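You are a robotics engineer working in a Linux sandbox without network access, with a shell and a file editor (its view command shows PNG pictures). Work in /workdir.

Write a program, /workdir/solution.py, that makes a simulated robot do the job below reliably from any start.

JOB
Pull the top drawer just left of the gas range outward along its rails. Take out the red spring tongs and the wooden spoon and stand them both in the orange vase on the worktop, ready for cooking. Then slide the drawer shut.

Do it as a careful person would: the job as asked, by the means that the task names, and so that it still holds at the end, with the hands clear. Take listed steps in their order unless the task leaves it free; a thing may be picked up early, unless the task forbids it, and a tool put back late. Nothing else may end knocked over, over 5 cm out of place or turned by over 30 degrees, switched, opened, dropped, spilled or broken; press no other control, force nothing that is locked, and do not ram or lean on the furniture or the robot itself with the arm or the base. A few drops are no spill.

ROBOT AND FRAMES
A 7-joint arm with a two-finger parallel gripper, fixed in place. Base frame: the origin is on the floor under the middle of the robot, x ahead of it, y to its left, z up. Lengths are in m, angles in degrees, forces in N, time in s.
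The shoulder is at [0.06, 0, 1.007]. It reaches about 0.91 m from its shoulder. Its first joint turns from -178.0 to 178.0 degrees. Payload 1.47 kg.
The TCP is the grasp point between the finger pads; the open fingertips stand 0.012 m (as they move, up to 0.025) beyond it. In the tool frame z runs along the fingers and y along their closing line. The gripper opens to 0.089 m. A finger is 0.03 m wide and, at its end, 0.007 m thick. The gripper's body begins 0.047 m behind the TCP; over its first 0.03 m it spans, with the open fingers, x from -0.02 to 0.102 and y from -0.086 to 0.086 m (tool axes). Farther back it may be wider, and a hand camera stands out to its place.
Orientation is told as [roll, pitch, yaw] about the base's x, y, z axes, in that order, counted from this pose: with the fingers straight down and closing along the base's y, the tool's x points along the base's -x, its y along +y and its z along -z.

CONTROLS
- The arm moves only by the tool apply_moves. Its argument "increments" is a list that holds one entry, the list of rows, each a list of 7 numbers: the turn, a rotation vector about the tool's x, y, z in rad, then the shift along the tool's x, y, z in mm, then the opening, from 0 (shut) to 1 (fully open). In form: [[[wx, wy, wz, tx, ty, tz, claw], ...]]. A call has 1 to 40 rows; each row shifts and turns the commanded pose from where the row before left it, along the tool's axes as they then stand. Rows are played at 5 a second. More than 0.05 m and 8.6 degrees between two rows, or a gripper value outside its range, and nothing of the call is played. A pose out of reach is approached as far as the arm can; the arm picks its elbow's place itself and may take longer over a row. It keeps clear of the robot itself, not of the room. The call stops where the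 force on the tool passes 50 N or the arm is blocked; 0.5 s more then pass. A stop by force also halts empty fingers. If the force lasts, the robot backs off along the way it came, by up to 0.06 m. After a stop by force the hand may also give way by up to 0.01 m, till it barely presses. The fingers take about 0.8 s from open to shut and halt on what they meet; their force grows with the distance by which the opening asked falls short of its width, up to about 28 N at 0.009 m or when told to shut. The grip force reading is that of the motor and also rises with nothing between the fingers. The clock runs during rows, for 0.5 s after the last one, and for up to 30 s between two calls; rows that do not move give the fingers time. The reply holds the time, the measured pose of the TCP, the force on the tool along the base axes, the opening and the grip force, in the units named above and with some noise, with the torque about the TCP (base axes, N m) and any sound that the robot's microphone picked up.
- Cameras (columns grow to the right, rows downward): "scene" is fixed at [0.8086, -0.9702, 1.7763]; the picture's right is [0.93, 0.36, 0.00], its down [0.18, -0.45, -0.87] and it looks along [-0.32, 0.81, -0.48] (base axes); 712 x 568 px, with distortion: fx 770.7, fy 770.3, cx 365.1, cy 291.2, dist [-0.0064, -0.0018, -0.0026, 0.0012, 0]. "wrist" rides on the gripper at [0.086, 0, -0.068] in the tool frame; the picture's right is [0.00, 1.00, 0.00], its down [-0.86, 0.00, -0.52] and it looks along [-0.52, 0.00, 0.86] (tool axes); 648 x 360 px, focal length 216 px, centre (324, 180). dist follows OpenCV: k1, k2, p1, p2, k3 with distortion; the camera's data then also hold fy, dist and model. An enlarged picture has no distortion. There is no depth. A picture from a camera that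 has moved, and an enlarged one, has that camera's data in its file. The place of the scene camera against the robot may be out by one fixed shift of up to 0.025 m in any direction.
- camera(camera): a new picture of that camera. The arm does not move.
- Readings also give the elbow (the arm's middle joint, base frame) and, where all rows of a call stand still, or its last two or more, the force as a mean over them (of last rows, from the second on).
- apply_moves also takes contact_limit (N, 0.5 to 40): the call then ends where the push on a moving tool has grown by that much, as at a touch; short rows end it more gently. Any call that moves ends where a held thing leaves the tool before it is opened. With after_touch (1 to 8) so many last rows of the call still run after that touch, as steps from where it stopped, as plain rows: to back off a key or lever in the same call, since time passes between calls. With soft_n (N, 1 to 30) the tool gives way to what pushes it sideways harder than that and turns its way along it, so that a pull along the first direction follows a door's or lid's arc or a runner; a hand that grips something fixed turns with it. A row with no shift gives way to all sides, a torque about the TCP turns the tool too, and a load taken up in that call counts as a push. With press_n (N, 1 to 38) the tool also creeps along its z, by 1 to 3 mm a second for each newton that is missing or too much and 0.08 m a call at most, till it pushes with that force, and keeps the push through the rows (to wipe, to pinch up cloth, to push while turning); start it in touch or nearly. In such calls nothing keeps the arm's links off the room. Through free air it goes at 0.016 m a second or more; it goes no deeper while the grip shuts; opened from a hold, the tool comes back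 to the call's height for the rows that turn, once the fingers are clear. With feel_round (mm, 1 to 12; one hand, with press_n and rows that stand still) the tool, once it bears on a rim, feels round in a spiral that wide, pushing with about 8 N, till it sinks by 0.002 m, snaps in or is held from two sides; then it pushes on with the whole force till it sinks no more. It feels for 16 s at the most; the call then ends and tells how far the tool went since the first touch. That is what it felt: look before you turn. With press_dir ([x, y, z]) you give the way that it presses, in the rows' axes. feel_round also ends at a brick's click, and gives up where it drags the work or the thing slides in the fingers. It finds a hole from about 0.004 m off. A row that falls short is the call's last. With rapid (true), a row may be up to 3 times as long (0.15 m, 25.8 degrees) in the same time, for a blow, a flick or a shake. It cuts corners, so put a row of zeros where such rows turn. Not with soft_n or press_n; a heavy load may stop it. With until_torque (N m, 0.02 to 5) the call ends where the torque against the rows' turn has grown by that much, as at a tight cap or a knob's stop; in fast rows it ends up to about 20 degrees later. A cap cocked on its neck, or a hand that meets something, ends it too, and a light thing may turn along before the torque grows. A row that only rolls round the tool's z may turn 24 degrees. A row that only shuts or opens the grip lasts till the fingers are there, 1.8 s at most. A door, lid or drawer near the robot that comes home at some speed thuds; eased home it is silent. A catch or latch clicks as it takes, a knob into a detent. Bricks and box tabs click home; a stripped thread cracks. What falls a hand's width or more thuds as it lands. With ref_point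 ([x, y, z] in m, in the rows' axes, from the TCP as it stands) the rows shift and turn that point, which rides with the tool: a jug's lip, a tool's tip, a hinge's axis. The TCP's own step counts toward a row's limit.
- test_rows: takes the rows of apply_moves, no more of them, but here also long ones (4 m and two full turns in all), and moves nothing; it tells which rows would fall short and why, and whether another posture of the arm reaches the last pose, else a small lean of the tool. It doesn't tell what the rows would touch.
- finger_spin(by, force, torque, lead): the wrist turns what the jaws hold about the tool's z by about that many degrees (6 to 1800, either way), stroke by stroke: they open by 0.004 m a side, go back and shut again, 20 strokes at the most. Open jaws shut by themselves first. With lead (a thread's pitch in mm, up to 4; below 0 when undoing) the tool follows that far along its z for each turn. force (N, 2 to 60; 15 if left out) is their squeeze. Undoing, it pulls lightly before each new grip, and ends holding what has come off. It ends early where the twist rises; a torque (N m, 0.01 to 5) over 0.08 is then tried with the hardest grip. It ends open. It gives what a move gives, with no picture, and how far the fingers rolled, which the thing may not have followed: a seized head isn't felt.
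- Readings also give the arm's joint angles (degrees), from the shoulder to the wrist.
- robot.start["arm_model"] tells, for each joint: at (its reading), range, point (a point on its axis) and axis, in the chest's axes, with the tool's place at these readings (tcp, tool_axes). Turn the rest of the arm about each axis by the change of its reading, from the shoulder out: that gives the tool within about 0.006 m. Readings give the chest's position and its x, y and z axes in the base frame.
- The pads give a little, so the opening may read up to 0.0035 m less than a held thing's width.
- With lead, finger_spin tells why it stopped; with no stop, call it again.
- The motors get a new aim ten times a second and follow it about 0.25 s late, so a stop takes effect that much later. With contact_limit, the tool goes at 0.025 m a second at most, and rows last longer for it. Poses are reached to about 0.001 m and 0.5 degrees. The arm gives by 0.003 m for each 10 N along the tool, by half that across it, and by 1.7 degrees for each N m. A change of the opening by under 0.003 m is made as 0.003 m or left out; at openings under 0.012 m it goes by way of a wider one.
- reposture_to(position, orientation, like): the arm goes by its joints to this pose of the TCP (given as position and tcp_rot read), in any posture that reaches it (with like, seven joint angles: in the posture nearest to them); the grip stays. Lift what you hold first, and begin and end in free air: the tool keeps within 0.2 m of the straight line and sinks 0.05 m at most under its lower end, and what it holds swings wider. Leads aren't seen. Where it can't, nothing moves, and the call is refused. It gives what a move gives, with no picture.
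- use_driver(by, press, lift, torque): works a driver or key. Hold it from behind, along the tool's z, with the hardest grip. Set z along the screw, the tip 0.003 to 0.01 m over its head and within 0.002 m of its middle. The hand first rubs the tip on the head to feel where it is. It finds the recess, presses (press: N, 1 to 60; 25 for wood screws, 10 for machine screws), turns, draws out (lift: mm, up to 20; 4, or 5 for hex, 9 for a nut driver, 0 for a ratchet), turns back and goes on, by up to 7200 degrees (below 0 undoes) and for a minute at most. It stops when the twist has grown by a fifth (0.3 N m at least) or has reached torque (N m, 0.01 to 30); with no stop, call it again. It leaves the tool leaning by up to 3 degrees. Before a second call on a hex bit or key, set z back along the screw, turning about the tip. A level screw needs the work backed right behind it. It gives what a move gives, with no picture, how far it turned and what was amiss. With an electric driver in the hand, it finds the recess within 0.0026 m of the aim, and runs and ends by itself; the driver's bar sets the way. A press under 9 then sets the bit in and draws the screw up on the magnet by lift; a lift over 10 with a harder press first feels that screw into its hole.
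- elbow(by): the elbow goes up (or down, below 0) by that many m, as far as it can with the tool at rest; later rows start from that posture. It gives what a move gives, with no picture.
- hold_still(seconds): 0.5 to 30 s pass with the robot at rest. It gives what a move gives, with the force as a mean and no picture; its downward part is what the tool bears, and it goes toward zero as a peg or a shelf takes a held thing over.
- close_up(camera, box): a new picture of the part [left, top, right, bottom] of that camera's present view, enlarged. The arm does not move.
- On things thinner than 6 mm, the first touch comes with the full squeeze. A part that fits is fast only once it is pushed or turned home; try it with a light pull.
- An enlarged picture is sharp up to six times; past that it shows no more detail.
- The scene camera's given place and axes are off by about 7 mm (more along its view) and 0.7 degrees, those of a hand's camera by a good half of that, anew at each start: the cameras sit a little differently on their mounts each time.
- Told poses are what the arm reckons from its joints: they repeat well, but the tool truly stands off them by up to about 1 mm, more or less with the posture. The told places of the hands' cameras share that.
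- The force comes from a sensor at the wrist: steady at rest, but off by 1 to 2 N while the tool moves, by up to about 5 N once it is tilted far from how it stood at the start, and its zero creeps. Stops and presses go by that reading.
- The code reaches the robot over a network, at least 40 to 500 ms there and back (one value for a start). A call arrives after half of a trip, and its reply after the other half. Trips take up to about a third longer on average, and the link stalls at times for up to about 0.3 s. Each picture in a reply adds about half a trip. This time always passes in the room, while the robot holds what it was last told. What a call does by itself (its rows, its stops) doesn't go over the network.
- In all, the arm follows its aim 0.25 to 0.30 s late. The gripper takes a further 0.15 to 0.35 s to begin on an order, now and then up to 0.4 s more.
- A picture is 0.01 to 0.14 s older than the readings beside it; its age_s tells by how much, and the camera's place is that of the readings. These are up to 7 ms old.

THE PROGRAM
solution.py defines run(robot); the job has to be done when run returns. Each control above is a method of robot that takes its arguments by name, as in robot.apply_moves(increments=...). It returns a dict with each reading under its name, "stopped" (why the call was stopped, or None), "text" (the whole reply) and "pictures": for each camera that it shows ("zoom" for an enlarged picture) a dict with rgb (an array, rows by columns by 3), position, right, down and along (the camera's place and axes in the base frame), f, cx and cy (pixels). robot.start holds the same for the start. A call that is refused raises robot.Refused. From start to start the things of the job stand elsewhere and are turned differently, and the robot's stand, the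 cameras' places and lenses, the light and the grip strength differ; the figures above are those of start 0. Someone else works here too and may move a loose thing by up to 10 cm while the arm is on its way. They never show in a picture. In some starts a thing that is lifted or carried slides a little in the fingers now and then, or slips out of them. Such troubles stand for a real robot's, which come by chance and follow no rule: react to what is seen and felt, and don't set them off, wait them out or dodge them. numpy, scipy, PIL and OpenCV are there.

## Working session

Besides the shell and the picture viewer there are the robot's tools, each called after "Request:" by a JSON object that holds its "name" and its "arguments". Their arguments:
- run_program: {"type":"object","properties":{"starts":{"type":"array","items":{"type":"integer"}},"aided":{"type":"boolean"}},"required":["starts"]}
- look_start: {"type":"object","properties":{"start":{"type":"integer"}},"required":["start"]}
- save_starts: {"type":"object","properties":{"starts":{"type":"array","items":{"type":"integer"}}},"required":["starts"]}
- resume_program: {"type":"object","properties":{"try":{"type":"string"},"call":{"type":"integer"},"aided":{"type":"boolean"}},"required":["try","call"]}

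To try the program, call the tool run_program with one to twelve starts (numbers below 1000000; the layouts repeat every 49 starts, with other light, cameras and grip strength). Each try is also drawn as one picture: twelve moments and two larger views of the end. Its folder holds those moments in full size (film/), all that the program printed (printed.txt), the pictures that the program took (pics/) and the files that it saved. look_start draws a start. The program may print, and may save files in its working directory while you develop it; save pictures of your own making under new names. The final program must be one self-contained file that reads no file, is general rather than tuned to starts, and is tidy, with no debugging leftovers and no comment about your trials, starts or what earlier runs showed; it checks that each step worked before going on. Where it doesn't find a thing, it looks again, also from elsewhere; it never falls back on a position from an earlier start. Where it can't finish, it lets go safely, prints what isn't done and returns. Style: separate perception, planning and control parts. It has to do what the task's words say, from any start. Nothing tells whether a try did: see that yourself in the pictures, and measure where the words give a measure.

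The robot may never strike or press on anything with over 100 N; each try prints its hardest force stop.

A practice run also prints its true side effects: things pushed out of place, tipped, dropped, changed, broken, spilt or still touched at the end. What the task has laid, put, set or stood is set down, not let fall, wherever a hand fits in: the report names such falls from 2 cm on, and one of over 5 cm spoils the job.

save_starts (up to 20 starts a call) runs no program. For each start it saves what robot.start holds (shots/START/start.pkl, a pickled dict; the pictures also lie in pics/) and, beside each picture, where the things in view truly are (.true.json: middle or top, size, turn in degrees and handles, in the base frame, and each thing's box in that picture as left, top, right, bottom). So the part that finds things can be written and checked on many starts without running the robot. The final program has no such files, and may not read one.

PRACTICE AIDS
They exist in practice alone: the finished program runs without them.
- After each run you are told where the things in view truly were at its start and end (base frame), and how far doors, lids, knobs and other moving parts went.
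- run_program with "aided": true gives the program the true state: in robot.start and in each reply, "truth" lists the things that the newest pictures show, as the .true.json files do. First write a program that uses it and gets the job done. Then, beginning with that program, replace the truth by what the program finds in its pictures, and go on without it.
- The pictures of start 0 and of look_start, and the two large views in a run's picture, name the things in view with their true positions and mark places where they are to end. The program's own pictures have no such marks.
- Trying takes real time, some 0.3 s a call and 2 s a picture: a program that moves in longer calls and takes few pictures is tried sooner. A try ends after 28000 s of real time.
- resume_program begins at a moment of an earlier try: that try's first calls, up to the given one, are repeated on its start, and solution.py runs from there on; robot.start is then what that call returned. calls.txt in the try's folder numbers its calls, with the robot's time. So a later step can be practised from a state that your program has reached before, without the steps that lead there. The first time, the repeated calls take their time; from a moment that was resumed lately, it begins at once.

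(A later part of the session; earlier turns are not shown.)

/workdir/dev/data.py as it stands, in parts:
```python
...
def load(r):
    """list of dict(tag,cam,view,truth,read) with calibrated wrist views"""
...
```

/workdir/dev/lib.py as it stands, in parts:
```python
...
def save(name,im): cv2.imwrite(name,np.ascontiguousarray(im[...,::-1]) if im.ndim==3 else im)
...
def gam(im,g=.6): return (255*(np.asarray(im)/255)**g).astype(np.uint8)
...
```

```bash
cd /workdir && cat src/60_control.py src/70_job.py dev/p8.py dev/spy.py dev/lib.py dev/data.py
```

```text
# ======================================================================
# Control
# ======================================================================

class Hand:
    """Moves the robot and keeps its latest readings."""

    def __init__(self, robot, arm):
        self.robot, self.arm = robot, arm
        self._note(robot.start)
        self.claw = float(np.clip(self.width / FULL_OPENING, 0, 1))

    def _note(self, reply):
        turned = Rotation.from_euler("xyz", reply["tcp_rot"], degrees=True).as_matrix()
        self.pose = Pose(np.array(reply["position"], float), turned @ FINGERS_DOWN)
        self.q = np.radians(reply["joint angles"])
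        self.force = np.array(reply["force"], float)
        self.torque = np.array(reply["torque"], float)
        self.width = float(reply["grip_width"])
        self.squeeze = float(reply["grasp_force"])
        self.stopped = reply["stopped"]
        return not self.stopped

    def _play(self, rows, **options):
        for first in range(0, len(rows), 40):
            if not self._note(self.robot.apply_moves(increments=[rows[first:first + 40]], **options)):
                return False
        return True

    def glide(self, poses, step=0.03, angle=7.0, **options):
        """Straight moves of the tool through the poses; False if something stopped them."""
        path = subdivide([self.pose, *poses], step, angle)
        rows = [[*map(float, first.R.T @ turn_between(first.R, second.R)),
                 *map(float, 1000 * first.to_local(second.p)), self.claw]
                for first, second in zip(path, path[1:])]
        return self._play(rows, **options)

    def shift(self, shift, **options):
        return self.glide([self.pose.shifted(shift)], **options)

    def set_width(self, width):
        self.claw = float(np.clip(width / FULL_OPENING, 0, 1))
        return self._play([[0.0] * 6 + [self.claw]])

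    def rest(self, seconds=0.5):
        self._note(self.robot.hold_still(seconds=seconds))

    def swing(self, corners):
        """Moves by the joints through the corner postures, in hops that stay near a straight line."""
        return all(self._hop(first, second) for first, second in zip(corners, corners[1:]))

    def _hop(self, first, second, depth=0):
        places = self.arm.tool_at(np.linspace(first, second, 11))[0]
        bulge = np.linalg.norm(places - np.linspace(places[0], places[-1], 11), axis=1).max()
        sink = min(places[0, 2], places[-1, 2]) - places[:, 2].min()
        if bulge < 0.08 and sink < 0.025 and np.abs(second - first).max() < 1.6:
            goal = self.arm.pose_at(second)
            with warnings.catch_warnings():
                warnings.simplefilter("ignore")
                angles = Rotation.from_matrix(goal.R @ FINGERS_DOWN).as_euler("xyz", degrees=True)
            try:
                return self._note(self.robot.reposture_to(
                    position=goal.p.tolist(), orientation=angles.tolist(), like=np.degrees(second).tolist()))
            except self.robot.Refused as refusal:
                self.stopped = str(refusal)
                if depth >= 3:
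                    return False
        middle = (first + second) / 2
        return self._hop(first, middle, depth + 1) and self._hop(middle, second, depth + 1)

    def look(self, camera="wrist"):
        picture = self.robot.camera(camera=camera)["pictures"][camera]
        return View(picture, self.width if camera == "wrist" else None)


class Job:
    """The steps of the job, each with its checks and its way of recovering."""

    def __init__(self, robot):
        self.hand = Hand(robot, Arm(robot.start))
        self.kitchen = self.motion = None
        self.things = {}

    # ------------------------------------------------------------------ moving about

    def go_to(self, posture, shape=None):
        way = self.motion.route(self.hand.q, posture, hand_shape(self.hand.width) if shape is None else shape)
        if not way:
            raise Mishap("no clear way")
        self.insist(self.hand.swing(way))

    def insist(self, went_well):
        if not went_well:
            raise Mishap(self.hand.stopped or "a check failed")

    def finish_way(self, way):
        """Goes on from the nearest pose of a way to its end, whatever stopped the hand before."""
        for _ in range(2):
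            nearest = int(np.argmin([np.linalg.norm(pose.p - self.hand.pose.p) for pose in way]))
            if self.hand.glide(way[min(nearest + 1, len(way) - 1):], step=0.025):
                return

    def view_from(self, eyes, points):
        """A picture of the points from one of the places, both told in the kitchen's axes, or None."""
        frame, width = self.kitchen.frame, self.hand.width
        way = plan_view(self.motion, self.hand.q, frame.to_base(eyes), frame.to_base(points), hand_shape(width), width)
        return self.hand.look() if way and self.hand.swing(way) else None

    # ------------------------------------------------------------------ the drawer

    def slide_drawer(self, goal):
        """Slides the drawer to the goal by its handle, or by its front board where the handle is out of reach."""
        kitchen, hand = self.kitchen, self.hand
        for _ in range(5):
            if abs(kitchen.pull - goal) < (0.015 if goal else 0.001):
                return
            plans = [plan_slide(self.motion, hand.q, bar_grips(kitchen), BAR_OPENING, goal, ("bar",))]
            if not plans[0] or abs(plans[0].goal - goal) > 0.01:
                plans.append(plan_slide(self.motion, hand.q, front_grips(kitchen), FRONT_OPENING, goal, ("front",)))
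            plan = min(filter(None, plans), key=lambda plan: abs(plan.goal - goal), default=None)
            if not plan:
                return
            try:
                self.slide_once(plan)
            except Mishap as mishap:
                print("The drawer:", mishap)

    def slide_once(self, plan):
        kitchen, hand = self.kitchen, self.hand
        hand.set_width(plan.opening)
        self.go_to(plan.posture)
        grip = self.aim_at_drawer(plan)
        try:
            self.insist(hand.glide([grip.backed(0.03)], step=0.02) and hand.glide([grip], contact_limit=8))
            hand.set_width(0)
            self.insist(0.007 < hand.width < plan.opening - 0.012)
            start, way = kitchen.pull, np.sign(plan.goal - kitchen.pull)
            homing = plan.goal == 0
            gripped = hand.pose
            moved = hand.glide([gripped.shifted((start - plan.goal - 0.02 * homing) * kitchen.u)], step=0.016)
            if moved and homing:
                hand.shift(0.04 * kitchen.u, step=0.004, contact_limit=10)
            kitchen.pull = max(start + (gripped.p - hand.pose.p) @ kitchen.u - 0.004 * way, 0)
            if homing and hand.stopped and kitchen.pull < 0.012:
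                kitchen.pull = 0.0
        finally:
            hand.set_width(plan.opening)
            hand.glide([hand.pose.backed(0.07)])

    # ------------------------------------------------------------------ the utensils

    def note(self, thing):
        self.things[thing.kind.name] = thing
        self.kitchen.loose[thing.kind.name] = thing.spheres

    def forget(self, kind):
        self.things.pop(kind.name, None)
        self.kitchen.loose.pop(kind.name, None)

    def bring_to_vase(self, kind):
        planner = UtensilPlanner(self.motion, kind)
        for _ in range(10):
            thing = self.find(kind)
            move = planner.next_move(self.hand.q, thing)
            if not move:
                raise Trouble(f"no grip on the {kind.name} is within reach")
            try:
                self.take(thing, move)
                if not move.carry:
                    self.drag(move)
                elif move.laid:
                    self.lift_and_carry(kind, move)
                    self.lay(move)
                else:
                    self.lift_and_carry(kind, move)
                    return self.stand(kind, move)
            except Mishap as mishap:
                print(f"The {kind.name}: {mishap}")
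        raise Trouble(f"the {kind.name} would not go into the vase")

    def take(self, thing, move):
        """Goes down to the utensil till the fingertips touch what it lies on, and closes the jaws."""
        hand, grip, way = self.hand, move.grip, move.pick.way_in
        hand.set_width(grip.opening)
        self.go_to(move.pick.first)
        way = self.aim_at_thing(thing, way)
        try:
            self.insist(hand.glide(way[:-2], step=0.025))
            way = self.aim_at_thing(thing, move.pick.way_in)
            hand.glide([*way[-3:], way[-1].shifted(-0.005 * UP)], contact_limit=3)
            self.insist(hand.pose.p[2] < way[-1].p[2] + 0.004)
            hand.shift(0.0006 * UP)
            hand.set_width(0)
            self.check_hold(grip)
        except Mishap:
            hand.set_width(grip.opening)
            self.finish_way(way[::-1])
            raise
        self.forget(thing.kind)

    def check_hold(self, grip):
        if not 0.4 * grip.width < self.hand.width < 1.3 * grip.width + 0.004:
            raise Mishap("it is not between the fingers")

    def drag(self, move):
        way = [pose.shifted(0.002 * UP) for pose in move.pick.way_out]
        self.hand.glide(way[1:], step=0.012)
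        self.hand.set_width(move.grip.opening)
        self.finish_way(move.put.way_out)
        self.note(move.laid)

    def lift_and_carry(self, kind, move):
        hand, way = self.hand, move.pick.way_out
        if not (hand.glide(way[1:3], step=0.01) and hand.glide(way[3:], step=0.02)):
            reason = hand.stopped
            self.finish_way(way)
            raise Mishap(reason)
        self.check_hold(move.grip)
        self.insist(hand.swing([hand.q, *move.carry[1:]]))
        self.check_hold(move.grip)

    def lay(self, move):
        hand, way = self.hand, move.put.way_in
        if hand.glide(way[:-2], step=0.02):
            hand.glide([*way[-2:], way[-1].shifted(-0.005 * UP)], contact_limit=3)
        hand.set_width(move.grip.opening)
        self.finish_way(move.put.way_out)
        self.note(move.laid)

    def stand(self, kind, move):
        hand, kitchen = self.hand, self.kitchen
        poses = [tool.carry(move.grip.held) for tool in move.put.way_in]
        self.insist(hand.glide(move.put.way_in[:HOVER_STEP + 1], step=0.02))
        planned = kitchen.vase
        held = self.aim_at_vase(kind, move.grip.held)
        tool = held.inverse()
        poses = [pose.shifted(kitchen.vase - planned) for pose in poses]
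        self.insist(hand.glide([poses[HOVER_STEP].carry(tool)], step=0.01))
        facing = unit(-poses[-1].R[:, 2] * [1, 1, 0])
        neck, feet = room_in_vase(kitchen, facing)
        way = poses[HOVER_STEP + 1:]
        for foot in feet:
            if way is None:
                way = standing_way(facing, np.zeros(3), neck, foot)[-3:]
                hand.glide([hand.pose.shifted(0.03 * UP), way[0].carry(tool)], step=0.012)
            way.append(way[-1].shifted(-0.02 * way[-1].R[:, 0]))
            hand.glide([pose.carry(tool) for pose in way], contact_limit=3)
            short = hand.pose.to_base(held.p)[2] - VASE_FLOOR_Z
            print("short %.0f" % (short * 1000), end=" ")
            if short < 0.012:
                break
            way = None
        standing = hand.pose.carry(held)
        hand.set_width(move.grip.opening)
        offset = hand.pose.p - move.put.way_out[0].p
        hand.glide([Pose(pose.p + offset, hand.pose.R) for pose in move.put.way_out[1:]], step=0.015)
        self.check_standing(kind, standing)


def true_thing(robot,k,kind):
    t=robot.truth.get(kind.name)
    if not t: return None
    a=np.radians(t['yaw']); c=np.array(t['centre'])
    if kind is TONGS:
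        h=np.array(t['handles'][0]); s=np.sign((h-c)@heading(a+np.pi/2))
        c=c+s*.0125*heading(a+np.pi/2)-.009*heading(a)
    return Thing.lying(kind,c,a,WORKTOP_Z if c[2]>.9 else TRAY_FLOOR_Z)
def gdesc(g):
    c=g.tool.p+g.tool.R[:,2]*g.tool.p[2]/-g.tool.R[2,2]; z=g.held.R[:,0]
    return 'L%.0f y%.0f t%.0f c%d r%.0f'%(c[0]*1e3,c[1]*1e3,np.degrees(np.arcsin(-z[2])),np.sign(z[0]),np.degrees(np.arccos(np.clip(g.tool.R[:,1]@g.held.R[1],-1,1))))
class Dev(Job):
    def pic(s,tag,cam='wrist'): log('TAG',tag,cam); return s.hand.look(cam)
    def zoom(s,tag):
        robot=s.hand.robot;k=s.kitchen; log('TAG',tag,'zoom')
        sv=View(robot.start['pictures']['scene']); c=sv.project(k.vase+[0,0,.16]); r=.29*sv.focal[0]/np.linalg.norm(k.vase-sv.camera.p)
        robot.close_up(camera='scene',box=[int(max(0,c[0]-r)),int(max(0,c[1]-r)),int(min(sv.size[0],c[0]+r)),int(min(sv.size[1],c[1]+r))])
    def aim_at_drawer(s,plan): s.pic('pregrip'); return plan.grip
    def top(s):
        d=s.kitchen.pull; log('TAG top')
        s.view_from([(-d/2+0.02,v,z) for z in (1.04,1.09) for v in (0,-.04,.04)],[(u,v,.735) for u in (0.07-d,0.03) for v in (-.16,0,.16)])
    def find(s,kind):
        robot=s.hand.robot;k=s.kitchen
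        if kind.name in s.things: s.pic('after')
        elif getattr(s,'lost',0):
            s.hand.rest(1); s.pic('lost','scene'); t=robot.truth[kind.name]; print('LIES',np.round(k.frame.to_local(t['centre']),2),'tilt',t['tilt'],t['foot_top_z'],end=' ')
            if t['centre'][2]>.9: c=k.frame.to_local(t['centre']); log('TAG worktop'); s.view_from([(c[0]-b,c[1],1.25) for b in (0,.1,.2)],[c+[x,y,0] for x in(-.15,.15) for y in (-.15,.15)])
            else: s.top()
        else: s.top()
        s.lost=0
        k.pull=robot.truth['pan cabinet right drawer']['now']; k.vase=np.array(robot.truth['vase']['centre'])
        for kd in (TONGS,SPOON,TURNER):
            if kd.name not in s.done and true_thing(robot,k,kd): s.note(true_thing(robot,k,kd))
        return s.things[kind.name]
    def aim_at_thing(s,thing,way):
        s.pic('aim'); t=true_thing(s.hand.robot,s.kitchen,thing.kind); d=np.linalg.norm(t.ends-thing.ends,axis=1).max()
        if d>.004: raise Mishap('MOVED %.3f at z %.2f'%(d,s.hand.pose.p[2]))
        return way
    def inhand(s,kind):
        t=s.hand.robot.truth[kind.name]; return s.hand.pose.to_local(t['centre']),s.hand.pose.to_local(t['handles'][0])
    def take(s,thing,move):
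        print('\n'+thing.kind.name[0],'stand' if not move.laid else 'lay' if move.carry else 'drag',gdesc(move.grip),end=' '); log('PLAN',gdesc(move.grip))
        Job.take(s,thing,move); s.c0=s.inhand(thing.kind); s.lost=1
        print('dz%.1f w%.1f'%((s.hand.pose.p[2]-move.pick.way_in[-1].p[2])*1000,s.hand.width*1000),end=' ')
    def slip(s,kind):
        c,h=s.inhand(kind); print('slip',np.round((c-s.c0[0])*1000).astype(int)[[0,2]],np.round((h-s.c0[1])*1000).astype(int)[[0,2]],end=' '); return c,h
    def lay(s,move): s.slip(move.laid.kind); Job.lay(s,move)
    def aim_at_vase(s,kind,held):
        s.pic('hover'); s.zoom('hover'); c,h=s.slip(kind); c0,h0=s.c0
        v=np.array(s.hand.robot.truth['vase']['centre'])
        if np.linalg.norm(v-s.kitchen.vase)>.003: print('VASEMOVED',(v-s.kitchen.vase).round(3),end=' ')
        s.kitchen.vase=v
        if max(np.linalg.norm(c-c0),np.linalg.norm(h-h0))<.003: return held
        a=np.cross(h0-c0,h-c)[1]/np.linalg.norm(h-c)**2; R=turn([0,a,0])
        return Pose(h+R@(held.p-h0),R@held.R)
    def check_standing(s,kind,pose):
        s.pic('stood'); s.zoom('stood'); t=s.hand.robot.truth[kind.name]; print('foot',t['foot_top_z'][0],end=' ')
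        s.kitchen.loose[kind.name]=pose.place(kind.shape); s.kitchen.leaning=unit(pose.R[:,0]*[1,1,0]); s.done.add(kind.name); s.lost=0
def run(robot):
    robot=Spy(robot)
    try:
        j=Dev(robot); j.done=set()
        dr=robot.truth['pan cabinet right drawer']; H=np.array(dr['handles'][0]); u=-unit(dr['axis'])
        k=j.kitchen=Kitchen(H,np.arctan2(u[1],u[0])); k.vase=np.array(robot.truth['vase']['centre']); j.motion=Motion(j.hand.arm,k)
        j.slide_drawer(min(0.39,widest_pull(k,0.006)))
        for kind in (TONGS,SPOON):
            try: j.bring_to_vase(kind)
            except Trouble as e: print(e)
        j.slide_drawer(0.0); j.pic('end','scene')
    finally: robot.save()

import pickle as _pickle, time as _time
_LOG=[]
def log(*a): _LOG.append(' '.join(str(x) for x in a))
class Spy:
    """dev only: logs every call"""
    def __init__(s,robot):
        s._r=robot; s.start=robot.start; s.Refused=robot.Refused; s.log=[('start',{},robot.start)]; s.truth={}; s._t(robot.start); s.n=0; s.cpu=_time.process_time()
    def _t(s,rep):
        for t in rep.get('truth',[]) or []: s.truth[t['name']]=t
    def __getattr__(s,name):
        f=getattr(s._r,name)
        def g(**kw):
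            cpu=_time.process_time()-s.cpu
            try: rep=f(**kw)
            except s.Refused as e:
                log('  REFUSED',name,e,np.round(kw.get('like',[]),0)); raise
            s.cpu=_time.process_time()
            s.n+=1; s._t(rep); s.log.append((name,kw,rep))
            if 'position' in rep and name not in('camera','close_up'):
                log('  #%d %s t%.0f'%(s.n,name[:5],rep['t']),'cpu%.0f'%cpu if cpu>2 else '',rep['position'],'F',rep['force'],'w',rep['grip_width'],'q',np.round(rep['joint angles']).astype(int).tolist(),('dq%.0f'%np.abs(np.array(kw['like'])-rep['joint angles']).max()) if 'like' in kw else '',{k:v for k,v in kw.items() if k in('contact_limit','soft_n')} or '','STOP '+rep['stopped'][:110] if rep['stopped'] else '',[l for l in rep['text'].split('\n') if 'sound' in l or 'heard' in l] or '')
            return rep
        return g
    def save(s):
        _pickle.dump(s.log,open('log.pkl','wb')); open('calls.log','w').write('\n'.join(_LOG)+'\n')
import sys,glob,pickle,os,json
sys.path.insert(0,'/workdir')
_src=''.join(open(f).read() for f in sorted(glob.glob('/workdir/src/*.py')))
exec(compile(_src,'/tmp/all.py','exec'))
open('/tmp/all.py','w').write(_src)
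from layouts import layout, start as start_of
def true_kitchen(s):
    H,u,v,V,_=layout(s%49); k=Kitchen(H,np.arctan2(u[1],u[0])); k.vase=V; return k
def pics(run):
    L=pickle.load(open(f'/workdir/runs/{run}/log.pkl','rb')); T={}; out=[]; last={}
    for n,(c,kw,rep) in enumerate(L):
        for t in rep.get('truth',[]) or []: T[t['name']]=t
        last={**last,**rep}
        for name,p in (rep.get('pictures') or {}).items():
            out.append((n,name,p,last,dict(T)))
    return out
def save(name,im): cv2.imwrite(name,np.ascontiguousarray(im[...,::-1]) if im.ndim==3 else im)
def tagged(run):
    """pictures of a run with the TAG that preceded them: (tag,cam,picture,readings,truth,n)"""
    tags=[l.split()[1] for l in open(f'/workdir/runs/{run}/calls.log') if l.startswith('TAG')]
    P=[p for p in pics(run) if p[0]>0]
    return tags,P
def tool_of(st):
    R=Rotation.from_euler('xyz',st['tcp_rot'],degrees=True).as_matrix()@FINGERS_DOWN; return Pose(np.array(st['position']),R)
def gam(im,g=.6): return (255*(np.asarray(im)/255)**g).astype(np.uint8)
def grid(ims,cols):
    h=max(i.shape[0] for i in ims); w=max(i.shape[1] for i in ims); ims=[np.pad(i,((0,h-i.shape[0]),(0,w-i.shape[1]),(0,0))) for i in ims]
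    ims+=[ims[0]*0]*(-len(ims)%cols); return np.vstack([np.hstack(ims[i:i+cols]) for i in range(0,len(ims),cols)])
exec(open('/workdir/dev/lib.py').read())
import time
def true_thing(T,kind):
    t=T.get(kind.name)
    if not t: return None
    a=np.radians(t['yaw']); c=np.array(t['centre'])
    if kind is TONGS:
        h=np.array(t['handles'][0]); s=np.sign((h-c)@heading(a+np.pi/2))
        c=c+s*.0125*heading(a+np.pi/2)-.009*heading(a)
    return Thing.lying(kind,c,a,WORKTOP_Z if c[2]>.9 else TRAY_FLOOR_Z)
def load(r):
    """list of dict(tag,cam,view,truth,read) with calibrated wrist views"""
    s=int(r.split('start')[1]); tags,P=tagged(r); P0=[p for p in pics(r) if p[0]==0]; out=[]
    tags=['start']*len(P0)+tags+['end']*3
    for tag,p in zip(tags,P0+P):
        w=p[1]=='wrist' or (p[1]=='zoom' and p[2]['position'][2]<1.5 and np.linalg.norm(np.array(p[2]['position'])-p[3]['position'])<.13)
        out.append(dict(tag=tag,cam=p[1],wrist=w,view=View(p[2],tool_of(p[3]),p[3]['grip_width']),truth=p[4],read=p[3],n=p[0],s=s))
    f=f'/workdir/runs/{r}/cal.npy'
    if not os.path.exists(f): np.save(f,hand_camera_error([d['view'] for d in out if d['cam']=='wrist' and d['tag'] not in('hover',)][:9])[0])
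    e=np.load(f)
    for d in out:
        if d['wrist']: d['view'].correct(e); d['view'].cover_hand()
        d['k']=k=true_kitchen(s); k.pull=d['truth'].get('pan cabinet right drawer',{}).get('now',0)
    return out
RUNS=sorted(os.listdir('/workdir/runs'))
def cover(d):
    v,k=d['view'],d['k']
    v.cover_boxes(k.frame,[((WORKTOP_EDGE_U,WORKTOP_END_V,.87),(.7,1.5,WORKTOP_Z))])
    v.cover_boxes(k.frame.shifted(-k.pull*k.u),DRAWER_PARTS['front']+DRAWER_PARTS['walls'])
    v.cover_vase(np.array([*k.vase[:2],WORKTOP_Z]))
def err(kind,pose,t):
    e=t.pose.to_local(pose.to_base([[0,0,0],[kind.length,0,0]]))-[[0,0,0],[kind.length,0,0]]
    return np.round(np.array([e[0,0],e[0,1],e[1,1]])*1000,1)
def overlay(v,kind,pose,im=None,f=2,col=(0,255,0)):
    if im is None:
        im=gam(v.rgb,.55).copy(); im[v.depth<.3]=im[v.depth<.3]//2+40; im=cv2.resize(im,None,fx=f,fy=f,interpolation=cv2.INTER_CUBIC)
    L=LOOKS[kind.name]; c=np.pad(L.ribs[:,:2],((0,0),(0,1))); ac=unit(np.cross(pose.to_local(v.camera.p)-c,[1,0,0])); h=np.linalg.norm(ac[:,1:]*L.ribs[:,2:],axis=1)[:,None]
    for P,cc in ((np.vstack([c+ac*h,c-ac*h]),col),(np.pad(L.ends[:,:2],((0,0),(0,1))),(0,100,255))):
        for x,y in (v.project(pose.to_base(P))[0]+.5)*f-.5:
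            if abs(x)<5000: cv2.circle(im,(int(round(x)),int(round(y))),1+(cc!=col),cc,-1)
    return im
def scene_setup(D):
    """calibrate the scene views of a run with the true vase; cover the robot"""
    st=start_of(D[0]['s']%49); arm=Arm(D[0]['read']); S=[d for d in D if d['cam']=='scene'][0]
    vase=np.array([*S['k'].vase[:2],WORKTOP_Z])
    for d in D:
        if not d['wrist']:
            v=d['view']; q=np.radians(d['read']['joint angles'])
            v.cover_spheres(np.vstack([np.column_stack([arm.shape_at(q[None])[0][0],arm.radii]),v.tool.place(hand_shape(round(v.width,3))),MAST]))
    off=scene_camera_offset(S['view'],vase)
    for d in D:
        if not d['wrist']: d['view'].camera=d['view'].camera.shifted(off)
    return vase,off
```

```bash
cd /workdir && cat /tmp/t10.py; ls -la /tmp/v/ | tail -20; ls runs | tail -30
```

```text
exec(open('/workdir/dev/data.py').read())
ims=[]
for r in [r for r in RUNS if r[:3]=='013'][int(sys.argv[1])::2]:
    D=load(r); vase,off=scene_setup(D); log=pickle.load(open(f'/workdir/runs/{r}/log.pkl','rb'))
    for i,d in enumerate(D):
        if d['tag']=='hover' and d['wrist']:
            z=D[i+1]; v=d['view']; kind=TONGS if v.width<.008 else SPOON; t0=time.time()
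            a=[x for x in D[:i] if x['tag']=='aim'][-1]; th=true_thing(a['truth'],kind)
            n=[n for n in range(a['n'],d['n']) if log[n][2].get('grip_width',1)<.014][0]; held=tool_of(log[n][2]).inverse().carry(th.pose)
            vs,vm=fit_vase(z['view'],vase,.02)
            for x in (d,z): x['view'].cover_vase(vase)
            if kind is SPOON:
                pass
            s=fit_held([v,z['view']],kind,v.tool,held); s1=fit_held([v],kind,v.tool,held); t=z['truth'][kind.name]
            hl=th.pose.to_local(a['truth'][kind.name]['handles'][0]); cl=th.pose.to_local(a['truth'][kind.name]['centre'])
            def e(pose):
                eh=pose.to_base(hl)-t['handles'][0]; ec=pose.to_base(cl)-t['centre']; w=hl[0]/(hl[0]-cl[0]); return (v.tool.R.T@(eh*(1-w)+ec*w)*1000).round().astype(int)
            print(d['s'],kind.name[0],'prior',e(v.tool.carry(held)),'both',e(s.pose),'%.0f/%.0f'%s[1:],'wrist',e(s1.pose),'%.0f/%.0f'%s1[1:],'vase',((vs-vase)[:2]*1000).round(),'%.2f'%vm,'%.0fs'%(time.time()-t0),flush=True)
        if d['tag']=='stood' and d['wrist']:
            z=D[i+1]; t0=time.time()
            for x in (d,z): x['view'].cover_vase(vase)
            s=find_standing([d['view'],z['view']],kind,vase); t=z['truth'][kind.name]; ax=unit(np.array(t['centre'])-t['handles'][0])
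            if not s: print('   stood NONE'); continue
            print('   stood %.0f/%.0f'%s[1:],'bearing %.0f lean %.0f footz %.3f'%(np.degrees(np.arctan2(*s.pose.R[1::-1,0])),np.degrees(np.arccos(s.pose.R[2,0])),s.pose.p[2]),'true %.0f %.0f %.3f'%(np.degrees(np.arctan2(ax[1],ax[0])),np.degrees(np.arccos(ax[2])),t['foot_top_z'][0]),'facing %.0f'%np.degrees(np.arctan2(*d['view'].tool.R[1::-1,2])),'herr',((s.pose.to_base(hl)-t['handles'][0])*1000).round(),'%.0fs'%(time.time()-t0),flush=True)
            ims.append(cv2.resize(overlay(z['view'],kind,s.pose,None,1),(380,320),interpolation=cv2.INTER_AREA))
save('/tmp/v/a%s.png'%sys.argv[1],grid(ims,5))
total 6980
drwxr-xr-x 2 agent agent    4096 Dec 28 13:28 .
drwxrwxrwt 5 root  root     4096 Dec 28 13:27 ..
-rw-r--r-- 1 agent agent 3842719 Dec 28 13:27 a.png
-rw-r--r-- 1 agent agent 1125741 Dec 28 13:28 a0.png
-rw-r--r-- 1 agent agent 2164831 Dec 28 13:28 a1.png
009_start14
009_start18
009_start26
010_start0
010_start1
010_start17
010_start20
010_start24
010_start25
010_start26
010_start3
010_start34
010_start4
010_start41
010_start45
011_start1
012_start1
012_start14
013_start14
013_start2
013_start20
013_start25
013_start26
013_start34
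013_start37
013_start41
013_start43
013_start5
013_start6
013_start7
```

View /tmp/v/a0.png

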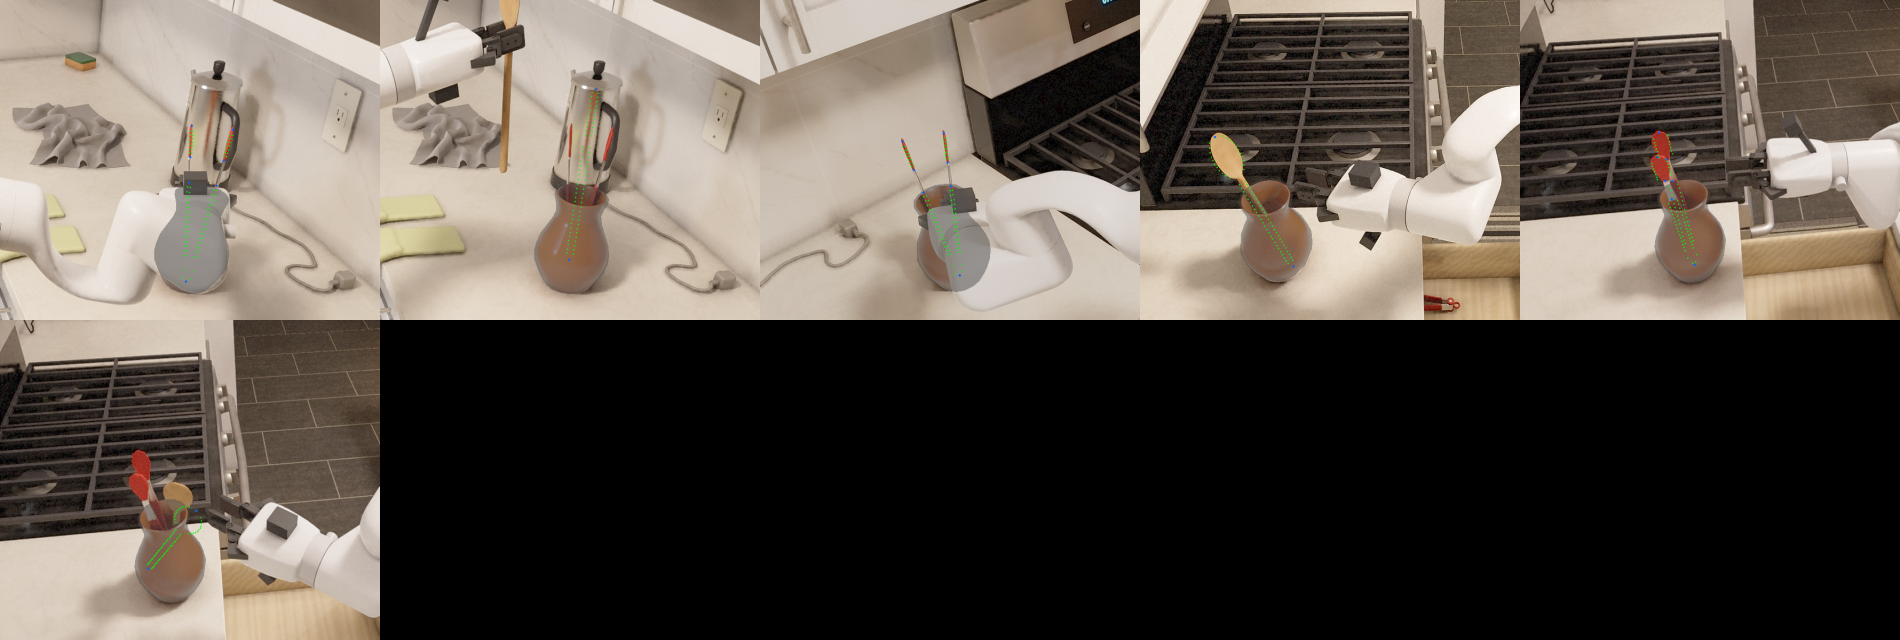

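```bash
cd /workdir && for s in 41 26; do echo == $s; tail -c 600 runs/013_start$s/printed.txt; awk '/TAG hover wrist/{n++} n==2' runs/013_start$s/calls.log | cut -c1-190 | head -16; done; sed -n 1,40p dev/p5.py | cut -c1-260
```

```text
== 41

t stand L250 y-30 t-0 c-1 r0 dz0.6 w5.2 slip [3 0] [2 0] short -0 foot 0.927 
w drag L55 y0 t-0 c1 r0 dz-0.3 w12.5 
w lay L135 y0 t-20 c-1 r0 dz1.3 w11.6 slip [-1  1] [-2 -1] 
w stand L200 y0 t-0 c-1 r0 dz-0.8 w11.2 slip [ 0 -4] [ 0 -5] short 39 short 47 short 51 short 48 foot 1.035 TAG hover wrist
TAG hover zoom
  #101 apply t189  [0.4581, 0.5662, 1.2992] F [0.1, -0.4, 0.0] w 0.0104 q [57, 7, 3, 96, -136, 39, -41]    
  #102 apply t196  [0.5013, 0.6038, 1.1561] F [0.5, -0.5, 0.5] w 0.0104 q [55, 21, 4, 92, -134, 36, -37]  {'contact_limit': 3} STOP stopped in row 10: the force on the tool changed by as muc
  #103 apply t198  [0.4877, 0.6152, 1.1781] F [-0.8, -0.2, 0.9] w 0.0104 q [56, 20, 4, 91, -134, 35, -46]    
  #104 apply t200  [0.4887, 0.6143, 1.1632] F [-0.2, -0.7, 0.5] w 0.0104 q [56, 21, 4, 93, -138, 38, -44]  {'contact_limit': 3} STOP stopped in row 3: the force on the tool changed by as muc
  #105 apply t202  [0.5053, 0.6039, 1.1781] F [0.5, -0.5, 1.3] w 0.0104 q [53, 20, 4, 89, -130, 31, -42]    
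  #106 apply t204  [0.5056, 0.6037, 1.1679] F [0.3, -0.6, 0.6] w 0.0108 q [53, 20, 5, 90, -132, 31, -39]  {'contact_limit': 3} STOP stopped in row 3: the force on the tool changed by as much
  #107 apply t206  [0.485, 0.61, 1.1761] F [-0.5, -0.3, 0.1] w 0.0108 q [56, 19, 5, 94, -139, 40, -39]    
  #108 apply t208  [0.4869, 0.6068, 1.1624] F [0.1, -0.2, 0.1] w 0.0108 q [56, 20, 5, 96, -142, 42, -37]  {'contact_limit': 3} STOP stopped in row 3: the force on the tool changed by as much
  #109 apply t209  [0.4864, 0.607, 1.1622] F [0.0, -0.6, 0.2] w 0.0265 q [56, 20, 5, 96, -141, 43, -38]    
  #110 apply t211  [0.3993, 0.5479, 1.1932] F [0.1, -0.7, 0.2] w 0.0265 q [59, 1, 8, 116, -135, 46, -41]    
TAG stood wrist
TAG stood zoom
  #113 apply t214  [0.3996, 0.5482, 1.1935] F [0.0, -0.7, 0.6] w 0.0456 q [59, 1, 8, 116, -135, 46, -41]    
  #114 repos t216  [0.1987, 0.5459, 1.0104] F [-0.3, 0.0, 0.8] w 0.0456 q [60, -1, 12, 122, -144, 1, -58] dq14   
== 26

t lay L95 y14 t-30 c-1 r12 dz-1.7 w4.1 slip [2 5] [1 2] 
t stand L195 y-25 t-0 c-1 r0 dz-2.9 w4.1 slip [-1 18] [-1 23] short -3 foot 0.928 
w lay L15 y0 t-20 c-1 r0 dz-1.5 w12.4 slip [26 45] [15 25] 
w stand L200 y0 t-0 c1 r0 dz-2.4 w11.6 slip [4 0] [5 0] short 33 short 61 short 38 short 61 foot 1.039 TAG hover wrist
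TAG hover zoom
  #104 apply t180  [0.4105, 0.6258, 1.2956] F [0.1, -0.3, 0.6] w 0.0108 q [36, 29, 54, 82, -128, 77, 111]    
  #105 apply t188  [0.4416, 0.6791, 1.145] F [0.0, 1.3, 1.5] w 0.0108 q [42, 44, 48, 78, -132, 76, 106]  {'contact_limit': 3} STOP stopped in row 11: the force on the tool changed by as much
  #106 apply t190  [0.4506, 0.6652, 1.1748] F [0.6, -0.6, 0.5] w 0.0108 q [39, 41, 51, 78, -127, 73, 108]    
  #107 apply t191  [0.4506, 0.6647, 1.1743] F [0.1, -1.5, 0.0] w 0.0108 q [39, 41, 51, 77, -127, 73, 108]  {'contact_limit': 3} STOP stopped in row 2: the force on the tool changed by as muc
  #108 apply t193  [0.4383, 0.6822, 1.1724] F [0.6, -0.2, 0.5] w 0.0108 q [44, 43, 48, 75, -131, 74, 103]    
  #109 apply t195  [0.4379, 0.6822, 1.1488] F [0.6, -0.5, 0.4] w 0.0108 q [44, 43, 46, 77, -132, 75, 104]  {'contact_limit': 3} STOP stopped in row 3: the force on the tool changed by as muc
  #110 apply t196  [0.4442, 0.6613, 1.1744] F [0.5, -1.8, 2.0] w 0.0108 q [41, 39, 48, 80, -129, 74, 112]    
  #111 apply t197  [0.4448, 0.6624, 1.1728] F [0.6, -1.5, -0.1] w 0.0108 q [41, 39, 48, 80, -129, 74, 112]  {'contact_limit': 3} STOP stopped in row 2: the force on the tool changed by as mu
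  #112 apply t199  [0.4443, 0.6638, 1.1738] F [0.5, -0.2, 0.3] w 0.0259 q [41, 40, 48, 80, -129, 74, 113]    
  #113 apply t201  [0.3445, 0.6297, 1.2059] F [0.6, -0.1, 0.4] w 0.0257 q [41, 26, 53, 93, -119, 82, 115]    
TAG stood wrist
TAG stood zoom
  #116 apply t203  [0.3446, 0.6297, 1.2058] F [0.3, -0.1, 0.9] w 0.0456 q [41, 26, 53, 93, -119, 82, 115]    
  #117 repos t205  [0.2261, 0.4634, 1.0205] F [0.4, 0.5, 0.0] w 0.0456 q [54, 0, 37, 120, -56, 71, 121] dq3   

def do_slide(hand,motion,plan):
    k=motion.kitchen; sh=hand_shape(plan.opening)
    hand.set_width(plan.opening)
    way=motion.route(hand.q,plan.posture,sh)
    assert hand.swing(way)
    log('TAG pregrip'); hand.look()
    hand.glide([plan.grip],step=0.01)
    hand.set_width(0); p0=hand.pose.p; s0=k.pull
    ok=hand.shift(-(plan.goal-s0)*k.u,step=0.012); F=hand.force@k.u
    k.pull=s0+(p0-hand.pose.p)@k.u-0.004
    hand.set_width(plan.opening)
    hand.glide([hand.pose.backed(0.07)])
    print('F%.0f'%F,end=' ')
    return ok
def view(hand,m,eyes,pts,tag):
    k=m.kitchen
    way=plan_view(m,hand.q,[k.at(*e) for e in eyes],k.frame.to_base(pts),hand_shape(.089))
    if way and hand.swing(way): log('TAG',tag); hand.look()
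    else: print('noview',tag)
def run(robot):
    robot=Spy(robot)
    try:
        arm=Arm(robot.start); hand=Hand(robot,arm)
        dr=robot.truth['pan cabinet right drawer']; H=np.array(dr['handles'][0]); u=-unit(dr['axis'])
        k=Kitchen(H,np.arctan2(u[1],u[0])); k.vase=np.array(robot.truth['vase']['centre']); m=Motion(arm,k)
        V=k.frame.to_local(k.vase)
        view(hand,m,[(.03,0,1.25),(.03,-.08,1.25),(.03,0.08,1.25)],[(0,-.2,.914),(0,.25,.914),(.35,-.2,.914),(0,0,.914)],'corner')
        GOAL=min(0.39,widest_pull(k,0.006))
        plan=plan_slide(m,hand.q,bar_grips(k),BAR_OPENING,GOAL,('bar',)); print('bar %.2f'%plan.goal,end=' ')
        ok=do_slide(hand,m,plan)
        if ok and k.pull<GOAL-0.015:
            plan=plan_slide(m,hand.q,front_grips(k),FRONT_OPENING,GOAL,('front',)); print('front',plan and round(plan.goal,2),end=' ')
            if plan: ok=do_slide(hand,m,plan)
        print('PULL %.3f of %.3f'%(k.pull,GOAL),ok)
        hand.set_width(0.089); d=k.pull
        view(hand,m,[(-d/2+0.02,v,z) for z in (1.04,1.09) for v in (0,-.04,.04)],[(u,v,.735) for u in (0.07-d,0.03) for v in (-.16,0,.16)],'top')
        view(hand,m,[(max(-0.16,0.03-d),v,z) for z in (0.94,0.97) for v in (0,-.05,.05)],[(u,v,.735) for u in (-0.05,0.2) for v in (-.16,0,.16)],'deep')
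        hand.look('scene')
    finally: robot.save()
```

```bash
cd /workdir && cat /tmp/t1.py | cut -c1-240; cat /tmp/t5.py | cut -c1-240; cat /tmp/t9.py | cut -c1-240
```

```text
exec(open('/workdir/dev/lib.py').read())
import time
def views_of(st):
    arm=Arm(st); tool=tool_of(st); q=np.radians(st['joint angles'])
    S=View(st['pictures']['scene']); W=View(st['pictures']['wrist'],tool,st['grip_width'])
    links=np.column_stack([arm.shape_at(q[None])[0][0],arm.radii])
    S.cover_spheres(np.vstack([links,tool.place(hand_shape(st['grip_width'])),MAST])); W.cover_hand(); W.cover_spheres(np.vstack([links[arm.link_of<5],MAST]))
    for v in (S,W): v.cover_hull(box_corners(*STAND_BOXES[0])) if 0 else None
    return S,W
for s in map(int,sys.argv[1:] if __name__=="__main__" else []):
    t0=time.time(); st=start_of(s); k=true_kitchen(s); S,W=views_of(st)
    vase=find_vase(S); t1=time.time()
    if vase is None: print(s,'NO VASE'); continue
    pl,m=find_kitchen([S,W],vase)
    print(s,'%.2f'%fit_vase(S,vase,.01)[1],'vase',((vase-k.vase)[:2]*1000).round(),'kitchen',(k.frame.to_local([*pl[:2],0])[:2]*1000).round(),round((np.degrees(pl[2]-k.angle)+180)%360-180,1),'m%.2f'%m,'t%.1f %.1f'%(t1-t0,time.time()-t1),flu
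exec(open('/workdir/dev/data.py').read())
for r in [r for r in RUNS if r[:3]=='013'][int(sys.argv[1])::2]:
    for d in load(r):
        if d['tag']!='top': continue
        cover(d); k=d['k']; true=k.pull; k.pull+=.01; v=View.__new__(View); v.__dict__.update(d['view'].__dict__); v.depth=np.full_like(v.depth,np.inf); v.cover_hand(); pl=measure_pull(v,k,.04); k.pull=true; out=[]; t0=time.time()
        for kind in (TONGS,SPOON,TURNER):
            t=true_thing(d['truth'],kind); s=find_lying([d['view']],kind,k,'floor')
            if s and kind is TONGS: d['view'].cover_tongs(s.pose)
            if d['truth'][kind.name]['centre'][2]>.9: out.append('(out)'+('FALSE %.0f/%.0f'%s[1:] if s else '')); continue
            out.append('NONE' if not s else '%s %.0f/%.0f'%(err(kind,s.pose,t),s.clear,s.shown))
        print(d['s'],d['n'],'pull',pl and round((pl-true)*1000,1),' | '.join(out),'%.0fs'%(time.time()-t0),flush=True)
exec(open('/workdir/dev/data.py').read())
# local fits in the aim views: error at the grip
for r in [r for r in RUNS if r[:3]=='013'][int(sys.argv[1])::2]:
    out=[]
    for d in load(r):
        if d['tag']!='aim': continue
        cover(d); v=d['view']; ts=[true_thing(d['truth'],kd) for kd in (TONGS,SPOON) if d['truth'][kd.name]['tilt']<20 and not(.95<d['truth'][kd.name]['centre'][2])]
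        aim=v.tool.p+v.tool.R[:,2]*.01
        t=min(ts,key=lambda t:np.linalg.norm(t.spheres[:,:2]-aim[:2],axis=1).min())
        if t.kind is SPOON and d['truth']['tongs']['centre'][2]<.95: v.cover_tongs(true_thing(d['truth'],TONGS).pose)
        L=np.clip(t.pose.to_local(aim)[0],0,.28); t0=Thing(t.kind,t.pose.carry(Pose(np.array([.004,.003,0]),turn(-.01*UP))))
        s=fit_lying(Matcher(t.kind,[v]),t0,.008,L); e=t.pose.to_local(s.pose.to_base([L,0,0]))-[L,0,0]
        out.append('%s%s z%.0f (%.0f %.1f %.1f°) %.0f/%.0f'%(t.kind.name[0],'' if s.sure else '!',(v.tool.p[2]-t.level)*1000,e[0]*1e3,e[1]*1e3,np.degrees(turn_between(t.pose.R,s.pose.R)[2]),s.clear,s.shown))
    print(r[9:],' '.join(out),flush=True)
```

```bash
cd /workdir && cat > /tmp/t11.py <<'E'
exec(open('/workdir/dev/data.py').read())
ims=[]
for r in ('013_start41','013_start26'):
    D=load(r); h=[i for i,d in enumerate(D) if d['tag']=='hover' and d['wrist']][-1]
    for d in D[h:h+4]:
        im=gam(d['view'].rgb,.7); ims.append(cv2.resize(im,(int(im.shape[1]*300/im.shape[0]),300),interpolation=cv2.INTER_AREA))
        t=d['truth']['wooden spoon']; print(d['s'],d['tag'],d['cam'],t['centre'],t['handles'],t['tilt'],t['foot_top_z'])
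    print('vase',D[h]['k'].vase, D[-1]['truth']['wooden spoon']['centre'],D[-1]['truth']['tongs']['centre'],D[-1]['truth']['tongs']['handles'])
save('/tmp/v/a.png',np.vstack([cv2.resize(np.hstack(ims[i:i+4]),(1780,300)) for i in (0,4)]))
E
OMP_NUM_THREADS=1 python /tmp/t11.py
```

```text
41 hover wrist [0.475, 0.58, 1.256] [[0.485, 0.591, 1.198]] 102 [1.107, 1.405]
41 hover zoom [0.475, 0.58, 1.256] [[0.485, 0.591, 1.198]] 102 [1.107, 1.405]
41 stood wrist [0.444, 0.581, 1.156] [[0.475, 0.605, 1.111]] 130 [1.035, 1.276]
41 stood zoom [0.444, 0.581, 1.156] [[0.475, 0.605, 1.111]] 130 [1.035, 1.276]
vase [0.515 0.636 1.   ] [0.437, 0.598, 1.133] [0.509, 0.652, 1.06] [[0.521, 0.637, 1.03]]
26 hover wrist [0.433, 0.64, 1.259] [[0.443, 0.653, 1.202]] 101 [1.109, 1.409]
26 hover zoom [0.433, 0.64, 1.259] [[0.443, 0.653, 1.202]] 101 [1.109, 1.409]
26 stood wrist [0.397, 0.647, 1.167] [[0.43, 0.661, 1.12]] 125 [1.039, 1.296]
26 stood zoom [0.397, 0.647, 1.168] [[0.43, 0.661, 1.12]] 125 [1.039, 1.296]
vase [0.48  0.685 1.   ] [0.462, 0.675, 1.057] [0.48, 0.704, 1.059] [[0.479, 0.687, 1.028]]
```

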